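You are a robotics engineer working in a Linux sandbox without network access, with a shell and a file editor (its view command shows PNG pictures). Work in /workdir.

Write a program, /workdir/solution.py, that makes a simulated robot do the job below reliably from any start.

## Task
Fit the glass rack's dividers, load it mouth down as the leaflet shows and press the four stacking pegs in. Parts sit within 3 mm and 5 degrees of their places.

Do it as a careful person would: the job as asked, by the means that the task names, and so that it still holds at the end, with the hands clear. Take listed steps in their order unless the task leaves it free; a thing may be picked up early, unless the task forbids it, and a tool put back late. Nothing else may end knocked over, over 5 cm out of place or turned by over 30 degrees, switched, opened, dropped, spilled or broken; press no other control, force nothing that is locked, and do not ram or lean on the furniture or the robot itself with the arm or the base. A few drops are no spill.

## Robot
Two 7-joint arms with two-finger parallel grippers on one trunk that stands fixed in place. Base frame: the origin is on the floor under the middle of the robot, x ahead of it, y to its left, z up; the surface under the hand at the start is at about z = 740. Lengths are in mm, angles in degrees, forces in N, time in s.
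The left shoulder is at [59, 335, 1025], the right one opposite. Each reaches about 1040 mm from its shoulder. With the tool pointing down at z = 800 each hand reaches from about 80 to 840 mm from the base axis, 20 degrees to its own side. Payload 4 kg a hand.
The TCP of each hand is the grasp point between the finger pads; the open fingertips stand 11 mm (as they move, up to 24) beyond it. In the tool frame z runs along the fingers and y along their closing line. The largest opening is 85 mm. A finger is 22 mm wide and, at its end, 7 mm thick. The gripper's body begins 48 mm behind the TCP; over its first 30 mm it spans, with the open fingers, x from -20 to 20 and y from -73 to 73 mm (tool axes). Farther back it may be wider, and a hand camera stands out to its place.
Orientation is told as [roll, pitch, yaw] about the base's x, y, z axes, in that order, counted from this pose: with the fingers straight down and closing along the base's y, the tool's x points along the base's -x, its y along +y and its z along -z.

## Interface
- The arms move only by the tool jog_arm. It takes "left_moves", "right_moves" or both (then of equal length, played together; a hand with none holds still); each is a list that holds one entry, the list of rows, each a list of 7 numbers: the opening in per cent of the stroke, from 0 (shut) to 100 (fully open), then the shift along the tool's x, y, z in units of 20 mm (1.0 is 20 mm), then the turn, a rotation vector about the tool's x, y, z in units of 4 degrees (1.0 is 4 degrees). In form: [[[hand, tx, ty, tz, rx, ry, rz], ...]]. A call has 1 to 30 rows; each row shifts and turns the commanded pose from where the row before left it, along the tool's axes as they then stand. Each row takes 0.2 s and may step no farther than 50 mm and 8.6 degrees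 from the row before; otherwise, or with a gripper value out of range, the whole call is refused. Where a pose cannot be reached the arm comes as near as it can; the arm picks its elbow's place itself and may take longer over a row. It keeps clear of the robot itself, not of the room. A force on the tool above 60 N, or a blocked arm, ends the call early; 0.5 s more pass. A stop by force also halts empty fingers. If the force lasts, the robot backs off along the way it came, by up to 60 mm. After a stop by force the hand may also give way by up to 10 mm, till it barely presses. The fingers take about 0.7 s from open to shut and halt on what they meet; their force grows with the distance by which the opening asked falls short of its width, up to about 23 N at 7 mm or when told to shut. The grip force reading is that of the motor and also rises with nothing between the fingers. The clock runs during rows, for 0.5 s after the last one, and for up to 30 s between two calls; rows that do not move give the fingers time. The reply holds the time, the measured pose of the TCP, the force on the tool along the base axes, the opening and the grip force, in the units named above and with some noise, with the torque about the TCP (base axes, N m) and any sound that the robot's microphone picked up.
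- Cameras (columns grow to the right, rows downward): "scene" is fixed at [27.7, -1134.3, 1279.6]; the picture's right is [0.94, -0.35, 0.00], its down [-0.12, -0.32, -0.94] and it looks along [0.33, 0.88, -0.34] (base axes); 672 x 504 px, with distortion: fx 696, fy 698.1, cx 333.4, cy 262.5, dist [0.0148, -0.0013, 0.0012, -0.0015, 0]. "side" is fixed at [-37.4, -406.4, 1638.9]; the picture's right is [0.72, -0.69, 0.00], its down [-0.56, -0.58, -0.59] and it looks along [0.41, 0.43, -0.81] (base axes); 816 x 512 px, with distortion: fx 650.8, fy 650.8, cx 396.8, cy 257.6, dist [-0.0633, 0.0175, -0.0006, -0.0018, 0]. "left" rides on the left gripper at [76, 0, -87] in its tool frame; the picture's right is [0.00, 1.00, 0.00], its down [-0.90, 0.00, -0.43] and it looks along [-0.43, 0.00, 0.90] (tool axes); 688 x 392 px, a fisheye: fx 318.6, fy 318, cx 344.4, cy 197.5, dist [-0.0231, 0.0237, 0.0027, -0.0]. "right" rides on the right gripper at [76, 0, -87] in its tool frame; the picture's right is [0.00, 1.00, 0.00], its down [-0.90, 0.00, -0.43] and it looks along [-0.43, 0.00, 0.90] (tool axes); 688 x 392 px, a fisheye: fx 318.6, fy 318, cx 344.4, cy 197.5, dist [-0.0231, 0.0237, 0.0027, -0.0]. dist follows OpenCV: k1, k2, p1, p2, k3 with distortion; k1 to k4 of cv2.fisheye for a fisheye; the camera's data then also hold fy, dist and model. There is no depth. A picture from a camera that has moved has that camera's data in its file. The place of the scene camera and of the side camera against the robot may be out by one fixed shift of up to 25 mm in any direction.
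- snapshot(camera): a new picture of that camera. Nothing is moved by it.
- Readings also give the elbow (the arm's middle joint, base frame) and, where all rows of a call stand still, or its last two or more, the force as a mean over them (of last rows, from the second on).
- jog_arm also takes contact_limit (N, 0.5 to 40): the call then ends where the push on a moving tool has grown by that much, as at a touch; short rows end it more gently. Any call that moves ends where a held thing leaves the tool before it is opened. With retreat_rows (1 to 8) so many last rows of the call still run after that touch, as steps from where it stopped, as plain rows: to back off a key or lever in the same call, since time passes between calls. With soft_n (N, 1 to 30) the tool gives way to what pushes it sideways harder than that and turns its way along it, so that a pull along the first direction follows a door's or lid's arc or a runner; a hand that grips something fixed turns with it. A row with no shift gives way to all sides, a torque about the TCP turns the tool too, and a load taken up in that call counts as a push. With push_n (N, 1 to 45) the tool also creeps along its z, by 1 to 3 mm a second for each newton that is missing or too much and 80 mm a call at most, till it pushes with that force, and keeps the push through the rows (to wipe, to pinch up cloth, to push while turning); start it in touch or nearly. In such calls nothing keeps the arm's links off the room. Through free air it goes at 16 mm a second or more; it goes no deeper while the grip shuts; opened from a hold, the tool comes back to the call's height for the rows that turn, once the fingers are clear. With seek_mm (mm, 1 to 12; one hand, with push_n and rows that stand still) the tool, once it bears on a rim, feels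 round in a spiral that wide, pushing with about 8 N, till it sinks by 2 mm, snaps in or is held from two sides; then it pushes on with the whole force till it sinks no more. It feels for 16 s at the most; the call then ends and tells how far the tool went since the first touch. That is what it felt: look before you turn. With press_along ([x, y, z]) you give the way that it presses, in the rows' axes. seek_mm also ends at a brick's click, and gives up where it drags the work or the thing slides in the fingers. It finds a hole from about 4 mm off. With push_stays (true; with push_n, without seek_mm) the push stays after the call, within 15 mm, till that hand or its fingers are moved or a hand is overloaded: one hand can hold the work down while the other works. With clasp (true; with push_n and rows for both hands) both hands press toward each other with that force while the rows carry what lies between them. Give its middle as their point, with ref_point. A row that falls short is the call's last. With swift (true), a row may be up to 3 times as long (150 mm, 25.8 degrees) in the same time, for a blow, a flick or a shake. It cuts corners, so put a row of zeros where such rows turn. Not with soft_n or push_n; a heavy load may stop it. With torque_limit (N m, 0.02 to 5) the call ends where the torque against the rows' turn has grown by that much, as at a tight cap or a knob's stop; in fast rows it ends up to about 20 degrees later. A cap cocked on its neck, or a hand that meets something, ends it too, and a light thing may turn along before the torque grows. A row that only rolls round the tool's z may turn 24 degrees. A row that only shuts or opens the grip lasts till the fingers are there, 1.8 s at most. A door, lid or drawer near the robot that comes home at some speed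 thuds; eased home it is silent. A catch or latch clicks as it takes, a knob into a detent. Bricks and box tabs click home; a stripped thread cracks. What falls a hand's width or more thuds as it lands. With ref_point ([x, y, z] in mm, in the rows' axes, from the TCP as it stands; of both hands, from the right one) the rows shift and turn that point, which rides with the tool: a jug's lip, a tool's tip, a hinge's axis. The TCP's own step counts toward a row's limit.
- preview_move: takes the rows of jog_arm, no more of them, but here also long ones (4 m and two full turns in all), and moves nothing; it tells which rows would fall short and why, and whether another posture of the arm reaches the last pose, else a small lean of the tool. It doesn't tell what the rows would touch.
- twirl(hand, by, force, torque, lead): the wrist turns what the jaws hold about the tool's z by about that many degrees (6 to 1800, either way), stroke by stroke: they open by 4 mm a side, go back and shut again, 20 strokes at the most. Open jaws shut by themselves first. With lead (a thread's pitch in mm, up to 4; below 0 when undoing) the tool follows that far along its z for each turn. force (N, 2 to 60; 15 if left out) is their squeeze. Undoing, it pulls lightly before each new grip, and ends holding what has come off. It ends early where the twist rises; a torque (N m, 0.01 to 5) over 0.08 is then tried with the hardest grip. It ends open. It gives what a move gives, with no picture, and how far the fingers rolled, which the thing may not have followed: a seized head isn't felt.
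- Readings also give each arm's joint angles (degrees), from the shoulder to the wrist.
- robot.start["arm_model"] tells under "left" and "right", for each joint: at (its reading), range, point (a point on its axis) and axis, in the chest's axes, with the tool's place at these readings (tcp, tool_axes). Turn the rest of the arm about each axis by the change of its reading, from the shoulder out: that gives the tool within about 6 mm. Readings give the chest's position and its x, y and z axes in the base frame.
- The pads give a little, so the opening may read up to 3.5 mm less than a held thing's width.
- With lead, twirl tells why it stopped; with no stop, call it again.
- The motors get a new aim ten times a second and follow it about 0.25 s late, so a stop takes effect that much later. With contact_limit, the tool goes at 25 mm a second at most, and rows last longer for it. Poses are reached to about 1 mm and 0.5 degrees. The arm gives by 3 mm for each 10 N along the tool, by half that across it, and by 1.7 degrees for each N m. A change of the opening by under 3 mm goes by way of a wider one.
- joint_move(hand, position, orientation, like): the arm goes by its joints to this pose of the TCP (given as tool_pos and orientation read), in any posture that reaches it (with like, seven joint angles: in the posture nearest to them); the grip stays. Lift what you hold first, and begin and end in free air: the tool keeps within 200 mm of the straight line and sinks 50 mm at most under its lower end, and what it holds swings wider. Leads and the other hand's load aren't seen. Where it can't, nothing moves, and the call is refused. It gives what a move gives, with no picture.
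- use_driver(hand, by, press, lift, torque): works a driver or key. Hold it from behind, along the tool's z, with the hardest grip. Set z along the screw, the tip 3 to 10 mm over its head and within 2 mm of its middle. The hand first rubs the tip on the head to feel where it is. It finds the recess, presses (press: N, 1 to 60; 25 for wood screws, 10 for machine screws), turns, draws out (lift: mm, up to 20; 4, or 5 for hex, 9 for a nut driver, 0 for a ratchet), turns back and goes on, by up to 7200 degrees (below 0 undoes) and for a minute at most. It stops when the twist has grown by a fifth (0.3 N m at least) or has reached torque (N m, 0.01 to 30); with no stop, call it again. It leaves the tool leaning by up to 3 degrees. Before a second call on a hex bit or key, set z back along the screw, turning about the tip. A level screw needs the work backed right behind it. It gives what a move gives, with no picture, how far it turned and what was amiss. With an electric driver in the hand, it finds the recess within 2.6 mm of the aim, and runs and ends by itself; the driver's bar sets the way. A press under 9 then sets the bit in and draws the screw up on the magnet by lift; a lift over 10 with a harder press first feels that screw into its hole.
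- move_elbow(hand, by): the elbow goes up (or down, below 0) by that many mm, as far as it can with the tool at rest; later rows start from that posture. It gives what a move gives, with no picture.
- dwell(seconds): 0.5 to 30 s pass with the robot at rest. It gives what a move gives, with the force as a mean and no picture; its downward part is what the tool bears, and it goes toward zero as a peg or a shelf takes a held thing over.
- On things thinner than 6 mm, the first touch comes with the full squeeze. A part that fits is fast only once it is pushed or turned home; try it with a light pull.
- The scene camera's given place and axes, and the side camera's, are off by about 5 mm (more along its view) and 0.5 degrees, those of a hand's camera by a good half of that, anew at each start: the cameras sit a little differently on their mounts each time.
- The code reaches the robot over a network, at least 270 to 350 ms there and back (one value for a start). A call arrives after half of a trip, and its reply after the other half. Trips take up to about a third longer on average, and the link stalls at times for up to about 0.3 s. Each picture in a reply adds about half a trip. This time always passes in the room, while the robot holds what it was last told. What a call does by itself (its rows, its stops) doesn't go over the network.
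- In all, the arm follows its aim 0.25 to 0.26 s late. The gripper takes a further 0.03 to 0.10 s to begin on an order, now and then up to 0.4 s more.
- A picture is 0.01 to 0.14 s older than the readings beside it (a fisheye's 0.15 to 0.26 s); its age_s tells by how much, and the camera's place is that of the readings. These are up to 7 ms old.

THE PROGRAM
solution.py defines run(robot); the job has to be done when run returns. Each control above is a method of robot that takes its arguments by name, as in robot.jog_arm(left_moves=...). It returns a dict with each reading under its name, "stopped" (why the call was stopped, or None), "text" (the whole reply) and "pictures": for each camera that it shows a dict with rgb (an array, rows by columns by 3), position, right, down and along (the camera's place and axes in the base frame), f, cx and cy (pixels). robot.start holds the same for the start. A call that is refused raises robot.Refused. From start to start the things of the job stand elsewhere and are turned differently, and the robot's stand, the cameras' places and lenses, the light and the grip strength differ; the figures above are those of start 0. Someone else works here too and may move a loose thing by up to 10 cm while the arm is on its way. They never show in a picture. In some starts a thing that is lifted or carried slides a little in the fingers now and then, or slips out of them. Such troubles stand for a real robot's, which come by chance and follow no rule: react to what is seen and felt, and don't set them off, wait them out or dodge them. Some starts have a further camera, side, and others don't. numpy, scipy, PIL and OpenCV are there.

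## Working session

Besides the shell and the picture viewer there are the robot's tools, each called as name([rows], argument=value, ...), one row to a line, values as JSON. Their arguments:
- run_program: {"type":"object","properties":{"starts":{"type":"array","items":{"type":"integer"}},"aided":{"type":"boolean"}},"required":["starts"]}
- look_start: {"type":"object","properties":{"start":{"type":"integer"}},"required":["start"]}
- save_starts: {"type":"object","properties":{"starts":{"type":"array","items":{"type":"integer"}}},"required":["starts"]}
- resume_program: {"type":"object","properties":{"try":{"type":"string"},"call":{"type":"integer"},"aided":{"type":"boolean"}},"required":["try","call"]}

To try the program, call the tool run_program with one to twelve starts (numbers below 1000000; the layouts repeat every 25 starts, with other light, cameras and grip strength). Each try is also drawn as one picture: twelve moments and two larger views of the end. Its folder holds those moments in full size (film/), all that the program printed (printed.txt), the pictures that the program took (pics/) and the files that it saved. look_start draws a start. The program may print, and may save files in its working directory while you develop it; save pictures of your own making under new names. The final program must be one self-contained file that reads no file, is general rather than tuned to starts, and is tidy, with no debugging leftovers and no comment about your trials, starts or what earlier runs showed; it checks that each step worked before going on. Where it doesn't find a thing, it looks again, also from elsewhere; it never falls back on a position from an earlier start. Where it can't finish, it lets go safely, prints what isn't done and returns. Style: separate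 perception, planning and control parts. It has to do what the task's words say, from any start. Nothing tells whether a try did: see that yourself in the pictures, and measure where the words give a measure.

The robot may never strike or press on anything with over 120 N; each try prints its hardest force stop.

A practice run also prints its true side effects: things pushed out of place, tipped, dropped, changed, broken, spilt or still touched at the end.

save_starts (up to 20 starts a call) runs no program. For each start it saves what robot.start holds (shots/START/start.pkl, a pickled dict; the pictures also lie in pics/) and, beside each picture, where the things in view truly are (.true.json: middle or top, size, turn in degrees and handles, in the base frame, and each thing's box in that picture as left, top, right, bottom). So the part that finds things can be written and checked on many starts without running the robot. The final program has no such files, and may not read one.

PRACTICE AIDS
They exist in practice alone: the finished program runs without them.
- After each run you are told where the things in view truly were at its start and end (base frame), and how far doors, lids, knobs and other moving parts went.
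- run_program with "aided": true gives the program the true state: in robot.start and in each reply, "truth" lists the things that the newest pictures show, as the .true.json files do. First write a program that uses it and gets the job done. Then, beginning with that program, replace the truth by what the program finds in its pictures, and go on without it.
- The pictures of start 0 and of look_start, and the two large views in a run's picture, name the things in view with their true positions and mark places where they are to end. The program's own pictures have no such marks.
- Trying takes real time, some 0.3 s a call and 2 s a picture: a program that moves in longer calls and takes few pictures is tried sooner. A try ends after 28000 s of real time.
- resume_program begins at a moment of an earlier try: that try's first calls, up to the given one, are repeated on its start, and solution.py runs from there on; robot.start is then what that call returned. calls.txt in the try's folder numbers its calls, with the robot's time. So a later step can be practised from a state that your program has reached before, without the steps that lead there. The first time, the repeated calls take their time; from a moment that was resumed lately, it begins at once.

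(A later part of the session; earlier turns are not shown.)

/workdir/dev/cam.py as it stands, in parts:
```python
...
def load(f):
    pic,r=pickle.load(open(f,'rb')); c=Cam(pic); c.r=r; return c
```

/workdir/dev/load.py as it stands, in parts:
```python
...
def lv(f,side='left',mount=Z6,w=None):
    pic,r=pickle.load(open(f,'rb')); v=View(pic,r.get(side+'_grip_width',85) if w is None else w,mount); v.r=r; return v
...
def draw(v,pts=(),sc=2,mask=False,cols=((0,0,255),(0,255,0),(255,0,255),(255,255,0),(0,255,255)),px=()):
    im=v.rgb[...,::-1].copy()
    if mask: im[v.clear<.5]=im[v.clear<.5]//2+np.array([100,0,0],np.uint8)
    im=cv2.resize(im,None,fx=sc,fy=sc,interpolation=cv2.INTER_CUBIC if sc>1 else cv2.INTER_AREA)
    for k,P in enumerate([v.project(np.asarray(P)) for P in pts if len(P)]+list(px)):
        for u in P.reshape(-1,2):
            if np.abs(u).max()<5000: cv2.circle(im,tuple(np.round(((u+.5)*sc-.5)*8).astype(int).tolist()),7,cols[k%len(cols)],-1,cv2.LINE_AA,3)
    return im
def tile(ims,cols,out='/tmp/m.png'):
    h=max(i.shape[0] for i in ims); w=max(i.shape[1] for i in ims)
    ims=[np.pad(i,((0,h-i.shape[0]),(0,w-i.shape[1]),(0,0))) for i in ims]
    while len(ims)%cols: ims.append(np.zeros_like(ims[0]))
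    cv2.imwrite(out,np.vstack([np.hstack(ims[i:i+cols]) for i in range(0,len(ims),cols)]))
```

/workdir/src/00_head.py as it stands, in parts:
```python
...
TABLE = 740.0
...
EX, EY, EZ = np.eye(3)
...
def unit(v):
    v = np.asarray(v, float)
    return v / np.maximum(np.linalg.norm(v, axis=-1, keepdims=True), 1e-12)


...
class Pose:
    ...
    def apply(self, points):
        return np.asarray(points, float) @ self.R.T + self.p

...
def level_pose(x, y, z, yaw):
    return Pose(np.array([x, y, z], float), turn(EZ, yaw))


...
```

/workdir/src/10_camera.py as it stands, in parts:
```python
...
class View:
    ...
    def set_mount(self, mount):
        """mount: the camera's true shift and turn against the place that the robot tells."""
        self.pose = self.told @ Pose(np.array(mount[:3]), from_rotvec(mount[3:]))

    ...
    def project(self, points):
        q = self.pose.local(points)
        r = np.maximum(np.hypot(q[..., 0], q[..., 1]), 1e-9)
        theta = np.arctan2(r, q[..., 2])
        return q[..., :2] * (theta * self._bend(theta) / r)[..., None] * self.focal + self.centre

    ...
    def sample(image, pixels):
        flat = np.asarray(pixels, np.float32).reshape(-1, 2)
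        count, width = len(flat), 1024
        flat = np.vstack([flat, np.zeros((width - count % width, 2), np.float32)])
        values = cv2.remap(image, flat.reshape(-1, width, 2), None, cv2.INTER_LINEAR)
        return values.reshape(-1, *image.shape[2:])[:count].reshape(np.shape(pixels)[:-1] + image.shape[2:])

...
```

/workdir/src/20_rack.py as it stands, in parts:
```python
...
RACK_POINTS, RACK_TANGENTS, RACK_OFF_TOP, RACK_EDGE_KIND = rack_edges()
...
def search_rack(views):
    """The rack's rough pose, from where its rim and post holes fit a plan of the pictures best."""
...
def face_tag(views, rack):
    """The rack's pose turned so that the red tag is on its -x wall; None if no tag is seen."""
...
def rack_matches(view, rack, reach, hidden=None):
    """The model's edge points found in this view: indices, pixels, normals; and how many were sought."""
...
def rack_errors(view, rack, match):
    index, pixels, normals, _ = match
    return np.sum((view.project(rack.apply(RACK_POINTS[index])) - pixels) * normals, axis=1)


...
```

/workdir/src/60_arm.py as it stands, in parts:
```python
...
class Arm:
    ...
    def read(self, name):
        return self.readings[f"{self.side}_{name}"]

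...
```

```bash
cd /workdir && cat src/20_rack.py src/50_plan.py src/60_arm.py dev/load.py dev/debug.py dev/e5.py
```

```text
# ---- The rack

def rack_edges():
    """Points on the edges of the rack's top, their tangents and the way off the top face."""
    rows = []
    for quarter in range(4):
        Q = turn(EZ, 90 * quarter)
        side = []
        for s in np.arange(-90.0, 90.1, 4.0):
            if quarter == 2 and abs(s) < TAG_HALF + 3:
                continue
            if abs(abs(s) - GUIDE) > 8:
                side.append(([RACK_INNER, s, RACK_WALL], EY, -EX, 0))
            side.append(([RACK_OUTER, s, RACK_WALL], EY, EX, 1))
        for s in np.arange(-7.5, 7.6, 2.5):
            side.append(([RACK_HALF, POST + s, RACK_TOP], EY, EX, 2))
            side.append(([POST + s, RACK_HALF, RACK_TOP], EX, EY, 2))
        for a in np.radians(np.arange(0, 360, 20)):
            out = np.array([np.cos(a), np.sin(a), 0])
            side.append(([POST, POST, RACK_TOP] + POST_HOLE * out, np.cross(EZ, out), -out, 3))
        rows += [(Q @ p, Q @ t, Q @ o, k) for p, t, o, k in side]
    return tuple(np.array(column) for column in zip(*rows))


RACK_POINTS, RACK_TANGENTS, RACK_OFF_TOP, RACK_EDGE_KIND = rack_edges()


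def redness(rgb):
    r, g, b = np.moveaxis(rgb.astype(np.float32), -1, 0)
    return np.clip((r - np.maximum(g, b) - 1.5 * np.maximum(g - b, 0)) / (r + 20), 0, 1)


def search_rack(views):
    """The rack's rough pose, from where its rim and post holes fit a plan of the pictures best."""
    step, span = 2.0, 480.0
    middle = np.array([560.0, 0.0, TABLE + RACK_WALL])
    u, v = np.meshgrid(np.arange(-span, span, step), np.arange(-span, span, step))
    plans = []
    for view in views:
        pixels = view.project(middle + np.stack([u, v, 0 * u], -1))
        plans.append((view, view.sample(np.log(cv2.GaussianBlur(view.grey, (0, 0), 0.8) + 12), pixels),
                      view.sample(view.clear, pixels)))
    rim, post = round((RACK_INNER + RACK_OUTER) / 2 / step), round(POST / step)
    best = (-np.inf, None)
    for yaw in np.arange(-45.0, 45.0, 2.0):
        warp = cv2.getRotationMatrix2D((span / step, span / step), yaw, 1.0)
        walls, holes = [np.zeros_like(u, np.float32) for _ in range(2)], np.zeros_like(u, np.float32)
        for view, grey, clear in plans:
            grey, clear = (cv2.warpAffine(a, warp, a.shape[::-1]) for a in (grey, clear))
            clear = cv2.erode(clear, np.ones((7, 7), np.uint8))
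            eye = (view.pose.p - middle) @ turn(EZ, yaw)
            for axis, ahead in ((1, eye[0] > u), (0, eye[1] > v)):
                face = np.where(ahead, np.roll(grey, -3, axis), np.roll(grey, 3, axis))
                walls[axis] += np.tanh((grey - face) / 0.2) * clear
            ring = np.minimum.reduce([np.roll(grey, k, axis) for k in (-4, 4) for axis in (0, 1)])
            holes += np.clip((ring - grey) / 0.4, 0, 1) * clear
        score = sum(np.roll(cv2.blur(walls[axis], (1, 90) if axis else (90, 1)), k, axis)
                    for axis in (0, 1) for k in (-rim, rim))
        holes = cv2.dilate(holes, np.ones((3, 3), np.uint8))
        score += 0.5 * sum(np.roll(holes, (j, k), (0, 1)) for j in (-post, post) for k in (-post, post))
        score[np.hypot(u, v) > span - 180] = -np.inf
        at = np.unravel_index(score.argmax(), score.shape)
        if score[at] > best[0]:
            x, y, _ = middle + turn(EZ, yaw) @ [u[at], v[at], 0]
            best = (score[at], level_pose(x, y, TABLE, yaw))
    return best[1]


def face_tag(views, rack):
    """The rack's pose turned so that the red tag is on its -x wall; None if no tag is seen."""
    along = np.arange(-TAG_HALF + 8, TAG_HALF - 7, 4.0)
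    tag = np.array([[-RACK_OUTER + d, s, RACK_TOP] for s in along for d in (1.0, 3.0)])
    poses = [rack @ level_pose(0, 0, 0, 90 * quarter) for quarter in range(4)]
    red = [max(float(np.mean(redness(view.sample(view.rgb, view.project(pose.apply(tag))))
                             * view.sees(pose.apply(tag)))) for view in views) for pose in poses]
    second, first = sorted(red)[-2:]
    return poses[int(np.argmax(red))] if first > max(0.06, 2 * second) else None


def rack_matches(view, rack, reach, hidden=None):
    """The model's edge points found in this view: indices, pixels, normals; and how many were sought."""
    points, off = rack.apply(RACK_POINTS), RACK_OFF_TOP @ rack.R.T
    pixels, normals = view.normals(points, RACK_TANGENTS @ rack.R.T, off)
    facing = np.sum(unit(view.pose.p - points) * off, axis=1)
    darker = (facing > 0.08) | (RACK_EDGE_KIND == 3)
    offset, found = view.edge_offsets(view.grey, pixels, normals, reach, np.where(darker, -1, 0), 7.0)
    sought = view.sees(points) & (darker | (facing < -0.01))
    if hidden is not None:
        sought &= view.sample(hidden, pixels) == 0
    index = np.flatnonzero(found & sought)
    return index, (pixels + offset[:, None] * normals)[index], normals[index], int(sought.sum())


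def rack_errors(view, rack, match):
    index, pixels, normals, _ = match
    return np.sum((view.project(rack.apply(RACK_POINTS[index])) - pixels) * normals, axis=1)


def fit_rack(views, rack, hidden=None, reaches=(7, 4, 2.5, 2)):
    """Refines the rack's pose. Gives it and the share of its sought edges that lie where it says."""
    hidden = hidden or [None] * len(views)
    state = np.array([*rack.p[:2], rack.yaw])
    for reach in reaches:
        pose = level_pose(*state[:2], rack.p[2], state[2])
        matches = [rack_matches(view, pose, reach, h) for view, h in zip(views, hidden)]
        if sum(len(m[0]) for m in matches) < 30:
            return rack, 0.0

        def errors(s):
            moved = level_pose(s[0], s[1], rack.p[2], s[2])
            return np.concatenate([rack_errors(v, moved, m) for v, m in zip(views, matches)])

        state = least_squares(errors, state, loss="cauchy", f_scale=reach / 5).x
    share = np.sum(np.abs(errors(state)) < 0.9) / sum(m[3] for m in matches)
    return level_pose(*state[:2], rack.p[2], state[2]), float(share)


def fit_mount(views, rack, free_height):
    """Finds how the camera truly sits on its hand, from views of the rack taken from several sides.

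    Gives the mount, the rack's pose and the share of edges that fit in the worst view.
    """
    state = np.array([0, 0, 0, 0, 0, 0, *rack.p, rack.yaw, 0.0])
    start = state.copy()
    spread = np.array([4, 4, 4, 0.5, 0.5, 0.5, 1e3, 1e3, 1.0 if free_height else 0.02, 1e3, 0.5])

    def place(s):
        for view in views:
            view.set_mount(s[:6])
        return level_pose(*s[6:10])

    for reach in (9, 7, 4, 2.5, 2):
        pose = place(state)
        matches = [rack_matches(view, pose, reach) for view in views]

        def each(s):
            pose = place(s)
            return [rack_errors(v, pose, m) + s[10] for v, m in zip(views, matches)]

        state = least_squares(lambda s: np.concatenate(each(s) + [0.5 * (s - start) / spread]),
                              state, loss="soft_l1", f_scale=reach / 8).x
    share = min(np.sum(np.abs(e) < 0.9) / max(m[3], 1) for e, m in zip(each(state), matches))
    return state[:6], place(state), float(share)


# ======================================================================================
# Planning
# ======================================================================================

YAW_MIDDLE = {"left": 135.0, "right": -135.0}


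def hand_angles(side, R):
    """Roll, pitch and yaw, with the yaw counted inside the range that this arm's wrist turns through."""
    roll, pitch, yaw = Rotation.from_matrix(R @ TOOL_DOWN).as_euler("xyz", degrees=True)
    return np.array([roll, pitch, YAW_MIDDLE[side] + wrap(yaw - YAW_MIDDLE[side])])


def path_through(side, waypoints, step):
    """Poses along straight lines through the waypoints, no more than one row apart."""
    poses = []
    for a, b in zip(waypoints, waypoints[1:]):
        first, last = hand_angles(side, a.R), hand_angles(side, b.R)
        change = np.abs(last - first)
        count = int(max(1, np.ceil(np.linalg.norm(b.p - a.p) / step),
                        np.ceil(np.hypot(change[0] + change[2], change[1]) / 8.4)))
        for share in np.arange(1, count + 1) / count:
            angles = Rotation.from_euler("xyz", first + share * (last - first), degrees=True)
            poses.append(Pose(a.p + share * (b.p - a.p), angles.as_matrix() @ TOOL_DOWN))
    return poses


# ======================================================================================
# Control
# ======================================================================================

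class Setback(Exception):
    """A step did not work out; the job takes stock and tries again."""


class Arm:
    """One arm: moves its hand along straight lines, works its fingers and takes its pictures."""

    def __init__(self, robot, side, readings):
        self.robot, self.side, self.readings = robot, side, readings
        self.aim = self.pose
        self.asked = self.opening
        self.mount = np.zeros(6)

    def read(self, name):
        return self.readings[f"{self.side}_{name}"]

    @property
    def pose(self):
        angles = Rotation.from_euler("xyz", self.read("orientation"), degrees=True)
        return Pose(np.array(self.read("tool_pos"), float), angles.as_matrix() @ TOOL_DOWN)

    @property
    def opening(self):
        return float(self.read("grip_width"))

    @property
    def force(self):
        return np.array(self.read("ft_force"), float)

    @property
    def stopped(self):
        return self.readings.get("stopped") or ""

    @property
    def heard(self):
        return str(self.readings.get("heard") or "")

    def _row(self, shift=(0, 0, 0), rotation=(0, 0, 0)):
        hand = float(np.clip(100 * self.asked / STROKE, 0, 100))
        return [hand, *(float(v) / 20 for v in shift), *(float(v) / 4 for v in rotation)]

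    def _jog(self, rows, **options):
        reply = self.robot.jog_arm(**{f"{self.side}_moves": [rows]}, **options)
        self.readings.clear()
        self.readings.update(reply)

    def _resync(self):
        """Keeps the reckoned command near the measured pose; after a stop the robot does the same."""
        pose = self.pose
        shift, rotation = pose.p - self.aim.p, to_rotvec(self.aim.R.T @ pose.R)
        if self.stopped or np.linalg.norm(shift) > 6 or np.linalg.norm(rotation) > 1.5:
            self.aim = pose
        elif np.linalg.norm(self.force) < 3:
            self.aim = Pose(self.aim.p + 0.4 * shift, self.aim.R @ from_rotvec(0.4 * rotation))

    def move(self, *waypoints, step=45.0, rest=0, **options):
        """Goes through the waypoints; tells whether the hand got there without a stop."""
        poses = path_through(self.side, [self.aim, *waypoints], step)
        poses += poses[-1:] * rest
        while poses:
            rows = []
            for pose in poses[:30]:
                rows.append(self._row(self.aim.local(pose.p), to_rotvec(self.aim.R.T @ pose.R)))
                self.aim = pose
            goal, poses = self.aim, poses[30:]
            self._jog(rows, **options)
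            self._resync()
            off = np.linalg.norm(self.pose.p - goal.p), np.linalg.norm(to_rotvec(goal.R.T @ self.pose.R))
            if self.stopped or off[0] > 10 or off[1] > 3:
                return False
        return True

    def settle(self, goal, within=0.5, tries=3):
        """Trims the hand's place by small moves until it is within so many mm of the goal."""
        for _ in range(tries):
            pose = self.pose
            shift, rotation = goal.p - pose.p, to_rotvec(pose.R.T @ goal.R)
            if np.linalg.norm(shift[:2]) < within and abs(shift[2]) < 1.5 and np.linalg.norm(rotation) < 0.5:
                break
            if not self.move(Pose(self.aim.p + 0.7 * shift, self.aim.R @ from_rotvec(0.7 * rotation))):
                break

    def grip(self, opening):
        self.asked = opening
        self._jog([self._row()] * 2)
        self._resync()

    def look(self):
        return View(self.robot.snapshot(camera=self.side)["pictures"][self.side], self.opening, self.mount)

import glob,pickle,sys,os,time,json
for _f in sorted(glob.glob('/workdir/src/*.py')): exec(compile(open(_f).read(),_f,'exec'))
np.set_printoptions(suppress=True,linewidth=170,precision=2)
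Z6=np.zeros(6)
def lv(f,side='left',mount=Z6,w=None):
    pic,r=pickle.load(open(f,'rb')); v=View(pic,r.get(side+'_grip_width',85) if w is None else w,mount); v.r=r; return v
def sv(s):
    d=pickle.load(open(f'/workdir/shots/{s}/start.pkl','rb')); return [View(d['pictures'][c],85,Z6) for c in ('left','right')]
def draw(v,pts=(),sc=2,mask=False,cols=((0,0,255),(0,255,0),(255,0,255),(255,255,0),(0,255,255)),px=()):
    im=v.rgb[...,::-1].copy()
    if mask: im[v.clear<.5]=im[v.clear<.5]//2+np.array([100,0,0],np.uint8)
    im=cv2.resize(im,None,fx=sc,fy=sc,interpolation=cv2.INTER_CUBIC if sc>1 else cv2.INTER_AREA)
    for k,P in enumerate([v.project(np.asarray(P)) for P in pts if len(P)]+list(px)):
        for u in P.reshape(-1,2):
            if np.abs(u).max()<5000: cv2.circle(im,tuple(np.round(((u+.5)*sc-.5)*8).astype(int).tolist()),7,cols[k%len(cols)],-1,cv2.LINE_AA,3)
    return im
def tile(ims,cols,out='/tmp/m.png'):
    h=max(i.shape[0] for i in ims); w=max(i.shape[1] for i in ims)
    ims=[np.pad(i,((0,h-i.shape[0]),(0,w-i.shape[1]),(0,0))) for i in ims]
    while len(ims)%cols: ims.append(np.zeros_like(ims[0]))
    cv2.imwrite(out,np.vstack([np.hstack(ims[i:i+cols]) for i in range(0,len(ims),cols)]))

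# ---- development only
import pickle as _pk, time as _tm
np.set_printoptions(suppress=True,precision=1,linewidth=200)
_n=[0]
_look=Arm.look
def _look2(self):
    pic=self.robot.snapshot(camera=self.side)["pictures"][self.side]
    _n[0]+=1
    v=View(pic,self.opening,self.mount); v.name='v%03d'%_n[0]
    meta={k:x for k,x in self.readings.items() if k not in('pictures','text')}; meta.update(side=self.side,mount=self.mount)
    p=dict(pic); p['rgb']=cv2.imencode('.png',pic['rgb'][...,::-1])[1].tobytes()
    _pk.dump((p,meta),open(v.name+'.pkl','wb'))
    print('   look',v.name,self.side,v.tool.p)
    return v
Arm.look=_look2
_jog=Arm._jog
_calls=[0]
def _jog2(self,rows,**o):
    _jog(self,rows,**o); r=self.readings; _calls[0]+=1
    extra={k:x for k,x in r.items() if not k.startswith(('left','right','chest')) and k not in('text','time','pictures','truth','stopped') and not k.startswith('stopped in')}
    print('   %s t%.1f n%d'%(self.side[0],r['time'],len(rows)),self.pose.p,'e',self.pose.p-self.aim.p,hand_angles(self.side,self.pose.R),'F',self.force,'w',self.opening,o or '',(r['stopped'] or '')[:90],extra or '')
Arm._jog=_jog2
def run(robot):
    rd=dict(robot.start); L=Arm(robot,'left',rd); R=Arm(robot,'right',rd); L.asked=R.asked=85
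    P=lambda x,y,z,yaw=0,lean=0: Pose(np.array([x,y,z],float),tool_axes(yaw,lean))
    vs=[]
    R.move(P(420,-450,1040),rest=1); vs.append(R.look())
    L.move(P(420,60,1040),rest=1); vs.append(L.look())
    rack=search_rack(vs); rack=face_tag(vs,rack) or rack; x,y,_=rack.p; print(rack.p,rack.yaw)
    for A,sg in ((L,1),(R,-1)):
        cal=[]
        if A is R: A.move(P(x-80,y-220,1000),rest=1); A.look()
        for p in (P(x+15,y,930,0),P(x,y+sg*15,930,sg*90),P(x-15,y+sg*10,930,sg*180),P(x+15,y+sg*10,900,sg*90,25)):
            A.move(p,rest=1); cal.append(A.look())
        m,rk,sh=fit_mount(cal,rack,True); print('MOUNT',A.side,m.round(2).tolist(),rk.p.round(2).tolist(),round(rk.yaw,2),round(sh,2)); A.mount=m
        if A is L:
            for p in (P(x+80,y+300,1000,90),P(640,y+330,1000,0),P(430,y+200,1000,0),P(430,y+450,1020,0)):
                A.move(p,rest=1); A.look()
        else:
            for p in (P(x+20,y-290,980,-90),P(x+40,y-290,960,0),P(420,-450,1040)):
                A.move(p,rest=1); A.look()
```

```bash
cd /workdir && python3 - <<'EOF'
import re
s=open('dev/load.py').read()
s=s.replace("""    pic,r=pickle.load(open(f,'rb')); v=View""","""    pic,r=pickle.load(open(f,'rb'))
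    if isinstance(pic['rgb'],bytes):
        pic['rgb']=cv2.imdecode(np.frombuffer(pic['rgb'],np.uint8),1)[...,::-1]; side=r['side']
        if mount is None: mount=r['mount']
    v=View""")
open('dev/load.py','w').write(s)
EOF
cat > /tmp/a.py <<'EOF'
exec(open('/workdir/dev/load.py').read())
vs=[lv(f'/workdir/runs/007_start0/v{i:03d}.pkl') for i in (1,2,3,4,5,6,7,8,16,17)]
tile([draw(v,sc=1) for v in vs],2)
EOF
python3 /tmp/a.py
```

```text
(no output)
```

View /tmp/m.png

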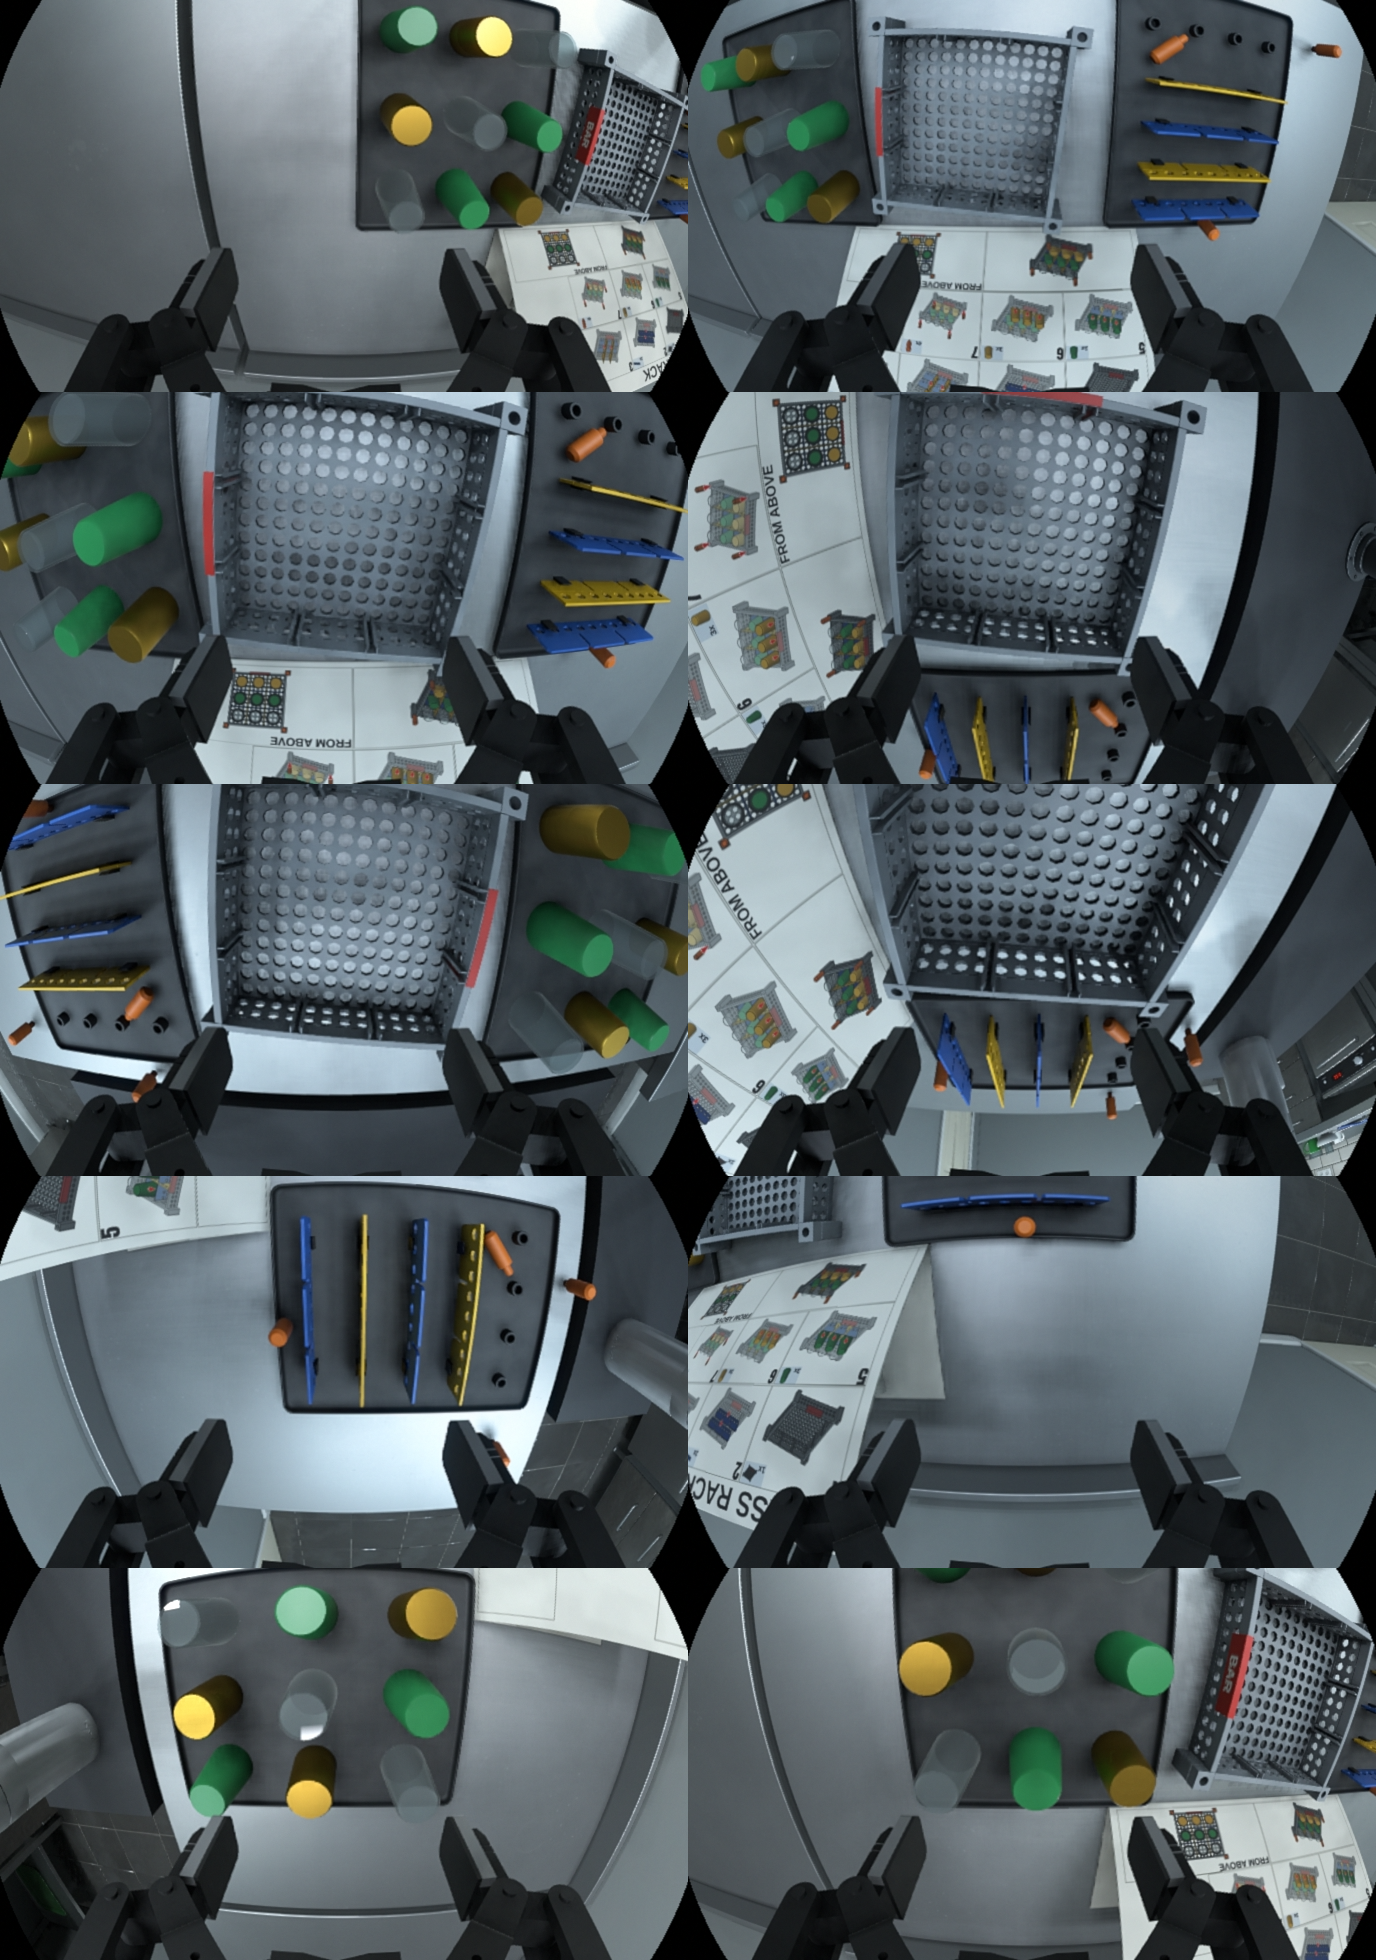

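View /workdir/start0/pics/000_side.png

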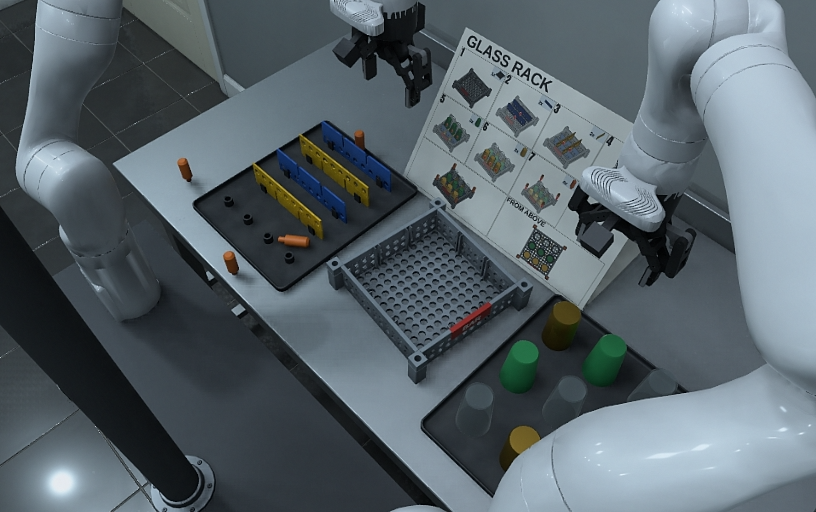

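```bash
cd /workdir && python3 - <<'EOF'
s=open('src/20_rack.py').read()
a=s.index("def fit_mount(")
s=s[:a]+'''def rack_shift(view, rack, span=12.0):
    """The shift and turn of the rack that lay its model best on this one view's edges."""
    smooth = np.log(cv2.GaussianBlur(view.grey, (0, 0), 1.3) + 12)
    slope = np.dstack([cv2.Sobel(smooth, cv2.CV_32F, *axis, scale=0.125) * view.clear for axis in ((1, 0), (0, 1))])
    off = RACK_OFF_TOP @ rack.R.T
    points = rack.apply(RACK_POINTS)
    _, normals = view.normals(points, RACK_TANGENTS @ rack.R.T, off)
    darker = (np.sum(unit(view.pose.p - points) * off, axis=1) > 0.08) | (RACK_EDGE_KIND == 3)
    best = np.zeros(4)
    for step, reach in ((1.5, (span, span, 9, 1.5)), (0.75, (1.5, 1.5, 3, 0.75))):
        ranges = [np.arange(-r, r + 0.01, step * k) for r, k in zip(reach, (1, 1, 2, 1))]
        trials = best + np.array(list(itertools.product(*ranges)))
        swing = np.cross(EZ, points - rack.p) * np.pi / 180
        moved = points + trials[:, None, :3] + trials[:, None, 3:] * swing
        across = np.tanh(np.sum(view.sample(slope, view.project(moved)) * normals, axis=2) / 0.04)
        best = trials[np.where(darker, -across, 0.5 * np.abs(across)).sum(axis=1).argmax()]
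    return best


def fit_mount(views, rack):
    """Finds how the camera truly sits on its hand, from views of the rack taken from several sides.

    Gives the mount, the rack's pose and the share of edges that fit in the worst view.
    """
    start = np.array([0, 0, 0, 0, 0, 0, *rack.p[:2], TABLE, rack.yaw, 0.0])
    spread = np.array([4, 4, 4, 0.5, 0.5, 0.5, 1e3, 1e3, 0.3, 1e3, 0.5])

    def place(s):
        for view in views:
            view.set_mount(s[:6])
        return level_pose(*s[6:10])

    rack = place(start)
    seen = [level_pose(*(rack.p + shift[:3]), rack.yaw + shift[3]) for shift in (rack_shift(v, rack) for v in views)]
    matches = [rack_matches(view, pose, 3) for view, pose in zip(views, seen)]
    state = start
    for reach in (2.5, 2, 2):
        def each(s):
            pose = place(s)
            return [rack_errors(v, pose, m) + s[10] for v, m in zip(views, matches)]

        state = least_squares(lambda s: np.concatenate(each(s) + [(s - start) / spread]),
                              state, loss="soft_l1", f_scale=0.4).x
        pose = place(state)
        matches = [rack_matches(view, pose, reach) for view in views]
    share = min(np.sum(np.abs(e) < 0.9) / max(m[3], 1) for e, m in zip(each(state), matches))
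    return state[:6], place(state), float(share)
'''
open('src/20_rack.py','w').write(s)
EOF
cat > /tmp/a.py <<'EOF'
exec(open('/workdir/dev/load.py').read())
out={}
for s in (0,4,8,11,27,31,32,35):
    V=lambda i: lv(f'/workdir/runs/007_start{s}/v{i:03d}.pkl')
    vs=[V(1),V(2)]
    rack=search_rack(vs); rack=face_tag(vs,rack)
    for side,ids in (('left',(3,4,5,6)),('right',(12,13,14,15))):
        t=time.time(); cal=[V(i) for i in ids]
        m,rk,sh=fit_mount(cal,rack)
        m2,rk2,sh2=fit_mount(cal[:3],rack)
        out[s,side]=m; out[s,'rack']=(rk.p,rk.yaw)
        print(s,side,m,rk.p,round(rk.yaw,2),round(sh,2),'|',m2,rk2.p,round(sh2,2),round(time.time()-t,1))
pickle.dump(out,open('/workdir/dev/cal007.pkl','wb'))
EOF
python3 /tmp/a.py
```

```text
0 left [ 3.17  1.38  1.54 -0.13  0.08 -0.09] [418.83  -8.44 740.47] 83.48 0.81 | [ 3.33  1.52  1.95 -0.06  0.04 -0.07] [418.82  -8.43 740.  ] 0.81 2.1
0 right [ 1.73 -1.36 -3.33 -0.24  0.38 -0.16] [418.89  -8.81 739.01] 83.45 0.86 | [ 2.22 -0.97 -4.23 -0.25  0.24  0.06] [418.92  -8.83 740.  ] 0.85 2.0
4 left [ 2.3  -2.68 -0.17 -0.12  0.04  0.15] [566.45 -97.92 739.16] 9.5 0.88 | [ 2.43 -2.43 -0.88 -0.13  0.04  0.04] [566.44 -97.91 740.  ] 0.88 2.2
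4 right [-0.32  1.28 -2.2  -0.35 -0.29  0.23] [566.64 -97.55 738.4 ] 9.41 0.87 | [ 0.04  1.89 -3.59 -0.37 -0.43  0.5 ] [566.67 -97.59 739.98] 0.87 2.0
8 left [ 3.21 -1.66  1.83 -0.33 -0.2   0.61] [463.08  97.52 740.58] 168.67 0.83 | [ 5.77 -1.64  2.43 -0.29 -1.27  2.96] [463.16  97.46 740.01] 0.84 2.1
8 right [ 1.98  0.44 -1.77  0.01  0.38 -0.17] [463.29  97.92 739.08] 169.46 0.88 | [ 3.26  1.05 -2.54  0.03 -0.06  0.61] [463.39  97.89 739.99] 0.88 2.1
11 left [ 0.68 -1.73  5.54 -0.19  0.22  0.27] [516.93  14.19 739.51] -178.77 0.87 | [ 1.45 -1.5   5.1  -0.19 -0.07  0.78] [516.97  14.2  740.01] 0.87 1.9
11 right [-0.11 -4.27 -4.17 -0.08  0.07  0.04] [516.93  13.64 738.78] -178.85 0.82 | [-0.25 -3.83 -5.3  -0.09  0.12 -0.08] [516.91  13.64 739.99] 0.83 2.0
27 left [-1.34  1.24  1.05 -0.05  0.29 -0.35] [515.23  24.74 739.71] 0.53 0.87 | [-0.85  1.27  0.78 -0.07  0.11 -0.02] [515.23  24.71 740.  ] 0.86 2.1
27 right [ 1.93 -0.26 -0.    0.01  0.02  0.21] [515.23  24.95 737.89] 0.24 0.88 | [ 2.51  0.66 -1.88  0.01 -0.19  0.59] [515.26  24.92 740.  ] 0.88 2.0
31 left [ 0.98  0.41 -2.96 -0.14 -0.07 -0.  ] [521.14  43.69 739.99] -1.04 0.78 | [ 0.95  0.34 -3.   -0.16 -0.06 -0.01] [521.14  43.69 739.99] 0.78 2.1
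31 right [ 2.45  1.59  3.86 -0.09 -0.15 -0.02] [521.43  43.8  737.97] -1.05 0.85 | [ 2.24  2.25  2.08 -0.12 -0.06 -0.22] [521.42  43.83 740.  ] 0.86 2.0
32 left [-1.82 -2.3   0.85 -0.03  0.14 -0.03] [431.95 -46.38 739.58] 11.3 0.84 | [-1.29 -2.31  0.46 -0.06  0.    0.09] [431.94 -46.38 740.  ] 0.84 2.1
32 right [-1.33 -1.05  1.57 -0.08 -0.08 -0.01] [432.07 -46.11 738.85] 11.2 0.87 | [-0.28 -0.64  0.58 -0.1  -0.5   0.86] [432.08 -46.13 739.99] 0.87 2.0
35 left [ 0.04 -1.11  3.12 -0.05  0.36  0.08] [506.11  -4.43 740.69] -8.8 0.78 | [ 0.09 -1.57  3.74 -0.09  0.39 -0.06] [506.12  -4.43 740.01] 0.78 2.0
35 right [-1.9   1.79  2.12 -0.62 -0.1   0.09] [505.86  -4.38 738.47] -8.94 0.8 | [-2.74  2.35  0.73 -0.63  0.25 -0.65] [505.79  -4.29 740.  ] 0.8 2.0
```

```bash
cd /workdir
cat > /tmp/a.py <<'EOF'
exec(open('/workdir/dev/load.py').read())
vs=[lv(f'/workdir/runs/007_start{s}/v{i:03d}.pkl') for s in (4,8,11,27,31,32,35) for i in (2,7,16)]
tile([draw(v,sc=.75) for v in vs],3)
EOF
python3 /tmp/a.py
```

```text
(no output)
```

View /tmp/m.png

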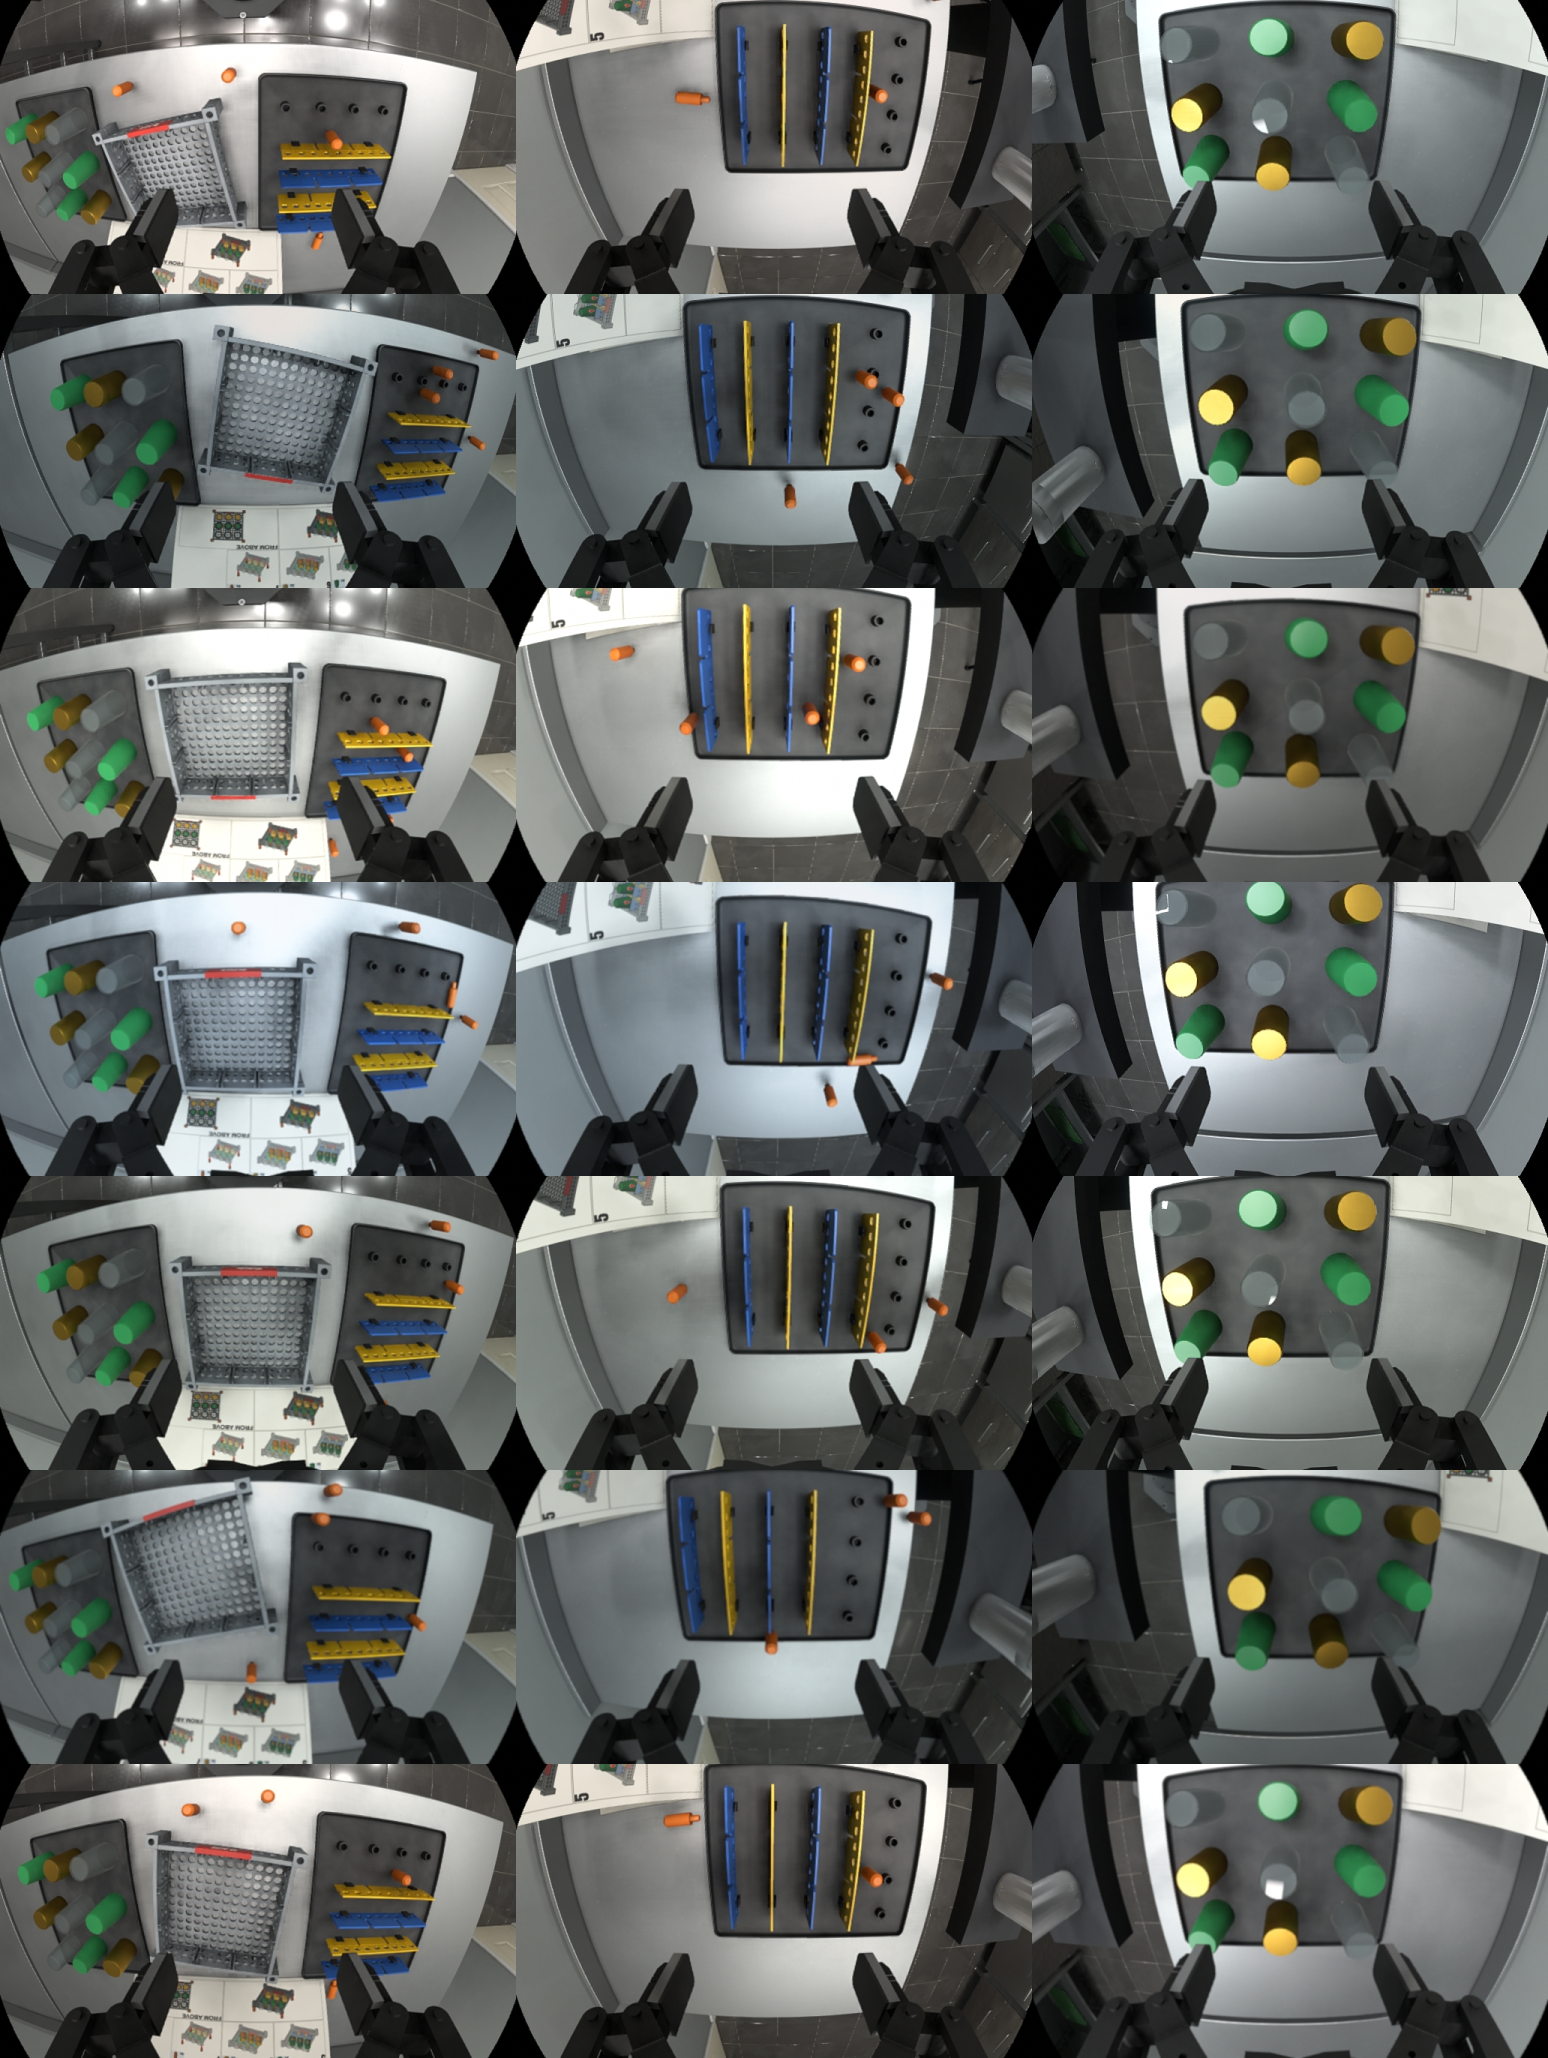

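```bash
cd /workdir && cat > /tmp/a.py <<'EOF'
exec(open('/workdir/dev/load.py').read())
ims=[]
for s in (0,4,8,11,27,31,32,35):
  for i in (7,16):
    v=lv(f'/workdir/runs/007_start{s}/v{i:03d}.pkl')
    c=v.rgb.astype(np.float32); ok=(v.clear>0)&(c.min(2)>30)&(c.max(2)<245)
    g=np.median(c[ok]/c[ok].mean(1,keepdims=True),0); c=c/g
    hsv=cv2.cvtColor(c/255,cv2.COLOR_RGB2HSV); ch=c.max(2)-c.min(2)
    m=(v.clear>0)&(ch>25)&(hsv[...,1]>.3); m=cv2.erode(m.astype(np.uint8),np.ones((3,3),np.uint8))>0
    out=[]
    for lo,hi in((5,33),(33,70),(100,170),(190,260)):
        k=m&(hsv[...,0]>=lo)&(hsv[...,0]<hi)
        if k.sum()>100: out.append('h%s s%s'%(np.percentile(hsv[...,0][k],(2,50,98)).round().astype(int),np.percentile(hsv[...,1][k],(2,50)).round(2)))
    print(s,i,g,'neutral chroma',np.percentile((ch/(c.max(2)+25))[ok&(hsv[...,1]<.25)],(50,95)),*out)
EOF
python3 /tmp/a.py; cat dev/e3.py | head -50
```

```text
0 7 [0.89 1.01 1.09] neutral chroma [0.02 0.08] h[11 21 23] s[0.52 0.74] h[38 42 48] s[0.46 0.66] h[216 220 223] s[0.39 0.57]
0 16 [0.93 1.01 1.05] neutral chroma [0.01 0.07] h[38 41 49] s[0.59 0.7 ] h[135 139 142] s[0.35 0.61]
4 7 [1.01 1.   0.99] neutral chroma [0.01 0.07] h[18 23 25] s[0.49 0.77] h[40 44 53] s[0.37 0.71] h[218 220 222] s[0.37 0.58]
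4 16 [0.96 1.02 1.02] neutral chroma [0.01 0.06] h[38 41 52] s[0.45 0.7 ] h[134 138 141] s[0.35 0.61]
8 7 [0.95 1.02 1.03] neutral chroma [0.02 0.07] h[17 21 23] s[0.56 0.8 ] h[40 42 45] s[0.46 0.73] h[131 133 136] s[0.35 0.4 ] h[218 220 222] s[0.43 0.66]
8 16 [0.96 1.02 1.02] neutral chroma [0.01 0.07] h[38 41 48] s[0.5  0.71] h[134 138 141] s[0.33 0.59]
11 7 [1.   1.01 0.99] neutral chroma [0.02 0.07] h[13 23 32] s[0.38 0.72] h[35 43 58] s[0.38 0.69] h[218 220 222] s[0.39 0.61]
11 16 [1.   1.01 0.99] neutral chroma [0.01 0.06] h[38 41 49] s[0.51 0.72] h[135 138 141] s[0.34 0.6 ]
27 7 [0.93 1.01 1.06] neutral chroma [0.02 0.07] h[ 9 21 25] s[0.5  0.72] h[38 43 49] s[0.45 0.69] h[131 133 136] s[0.34 0.4 ] h[217 220 223] s[0.38 0.58]
27 16 [0.96 1.   1.04] neutral chroma [0.01 0.07] h[37 42 53] s[0.32 0.69] h[133 139 141] s[0.31 0.59]
31 7 [0.98 1.02 1.  ] neutral chroma [0.01 0.06] h[19 22 23] s[0.56 0.78] h[39 43 48] s[0.43 0.7 ] h[217 221 224] s[0.39 0.57]
31 16 [0.98 1.02 0.99] neutral chroma [0.01 0.06] h[39 42 51] s[0.56 0.71] h[131 138 140] s[0.48 0.59]
32 7 [0.96 1.02 1.02] neutral chroma [0.01 0.07] h[11 21 23] s[0.49 0.74] h[40 42 44] s[0.5  0.74] h[217 219 223] s[0.48 0.64]
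32 16 [0.97 1.02 1.01] neutral chroma [0.01 0.06] h[38 42 51] s[0.56 0.73] h[135 138 141] s[0.45 0.61]
35 7 [1.01 1.01 0.98] neutral chroma [0.01 0.07] h[20 23 24] s[0.61 0.78] h[40 45 51] s[0.41 0.66] h[219 220 222] s[0.4  0.62]
35 16 [0.99 1.   1.01] neutral chroma [0.01 0.06] h[38 41 57] s[0.34 0.7 ] h[133 138 141] s[0.32 0.59]
def run(robot):
    L=Arm(robot,'left'); R=Arm(robot,'right')
    r=R.go([450,-400,1050],[0,0,0],hold=1)
    L.grip=30
    jobs=[((571,312),(593,0),90),((681,310),(527,0),90),((516,313),(560,-33),0),((626,311),(560,33),0)]
    for i,(a,b,yaw) in enumerate(jobs):
        L.verbose=False
        L.go([*a,900],[0,0,89],hold=1); L.snap('d%d_a'%i)
        L.go([*a,835],hold=1); L.snap('d%d_b'%i)
        L.verbose=True
        L.go([*a,802],contact_limit=5)
        L.setgrip(0); L.go([*a,802],hold=3)
        L.go([*a,825],step=10,hold=3)
        L.go([*a,900],hold=3); L.snap('d%d_c'%i)
        L.go([*b,900],[0,0,yaw],step=30,hold=1); L.snap('d%d_d'%i)
        L.go([*b,866],hold=3); L.snap('d%d_e'%i)
        for z in (850,835,820,806,800):
            r=L.go([*b,z],contact_limit=10,hold=0)
            if r['stopped']: break
        L.go(L.p,hold=3)
        L.setgrip(30)
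        L.go([*b,900],hold=1); L.snap('d%d_f'%i)
    L.grip=100
    L.go([480,300,1000],[0,0,0])
    R.grip=80
    gl=[((447,-193),832,(626,66)),((546,-278),832,(626,0)),((645,-363),832,(626,-66)),
        ((547,-195),826,(560,66)),((445,-359),826,(560,0)),((646,-280),826,(560,-66)),
        ((647,-197),820,(494,66)),((446,-276),820,(494,0)),((545,-361),820,(494,-66))]
    for i,(a,top,b) in enumerate(gl):
        R.verbose=False
        R.go([*a,930],[0,0,0],hold=1); R.snap('g%d_a'%i)
        R.go([*a,top+35],hold=1); R.snap('g%d_b'%i)
        R.verbose=i in (0,3,6)
        R.go([*a,top-3],contact_limit=5)
        R.setgrip(0); R.go(R.p,hold=3)
        R.go([*a,930],step=30,hold=3); R.snap('g%d_c'%i)
        R.go([*b,930],step=30,hold=1); R.snap('g%d_d'%i)
        R.go([*b,top+10],step=30,hold=1)
        R.verbose=True
        R.go([*b,top-8],contact_limit=3)
        R.verbose=i in (0,3,6)
        R.go(R.p,hold=3)
        R.setgrip(62)
        R.go([*b,930],hold=1); R.grip=80
    R.go([560,0,930],hold=1); R.snap('end')
    R.go([450,-400,1050],[0,0,0],hold=1)
```

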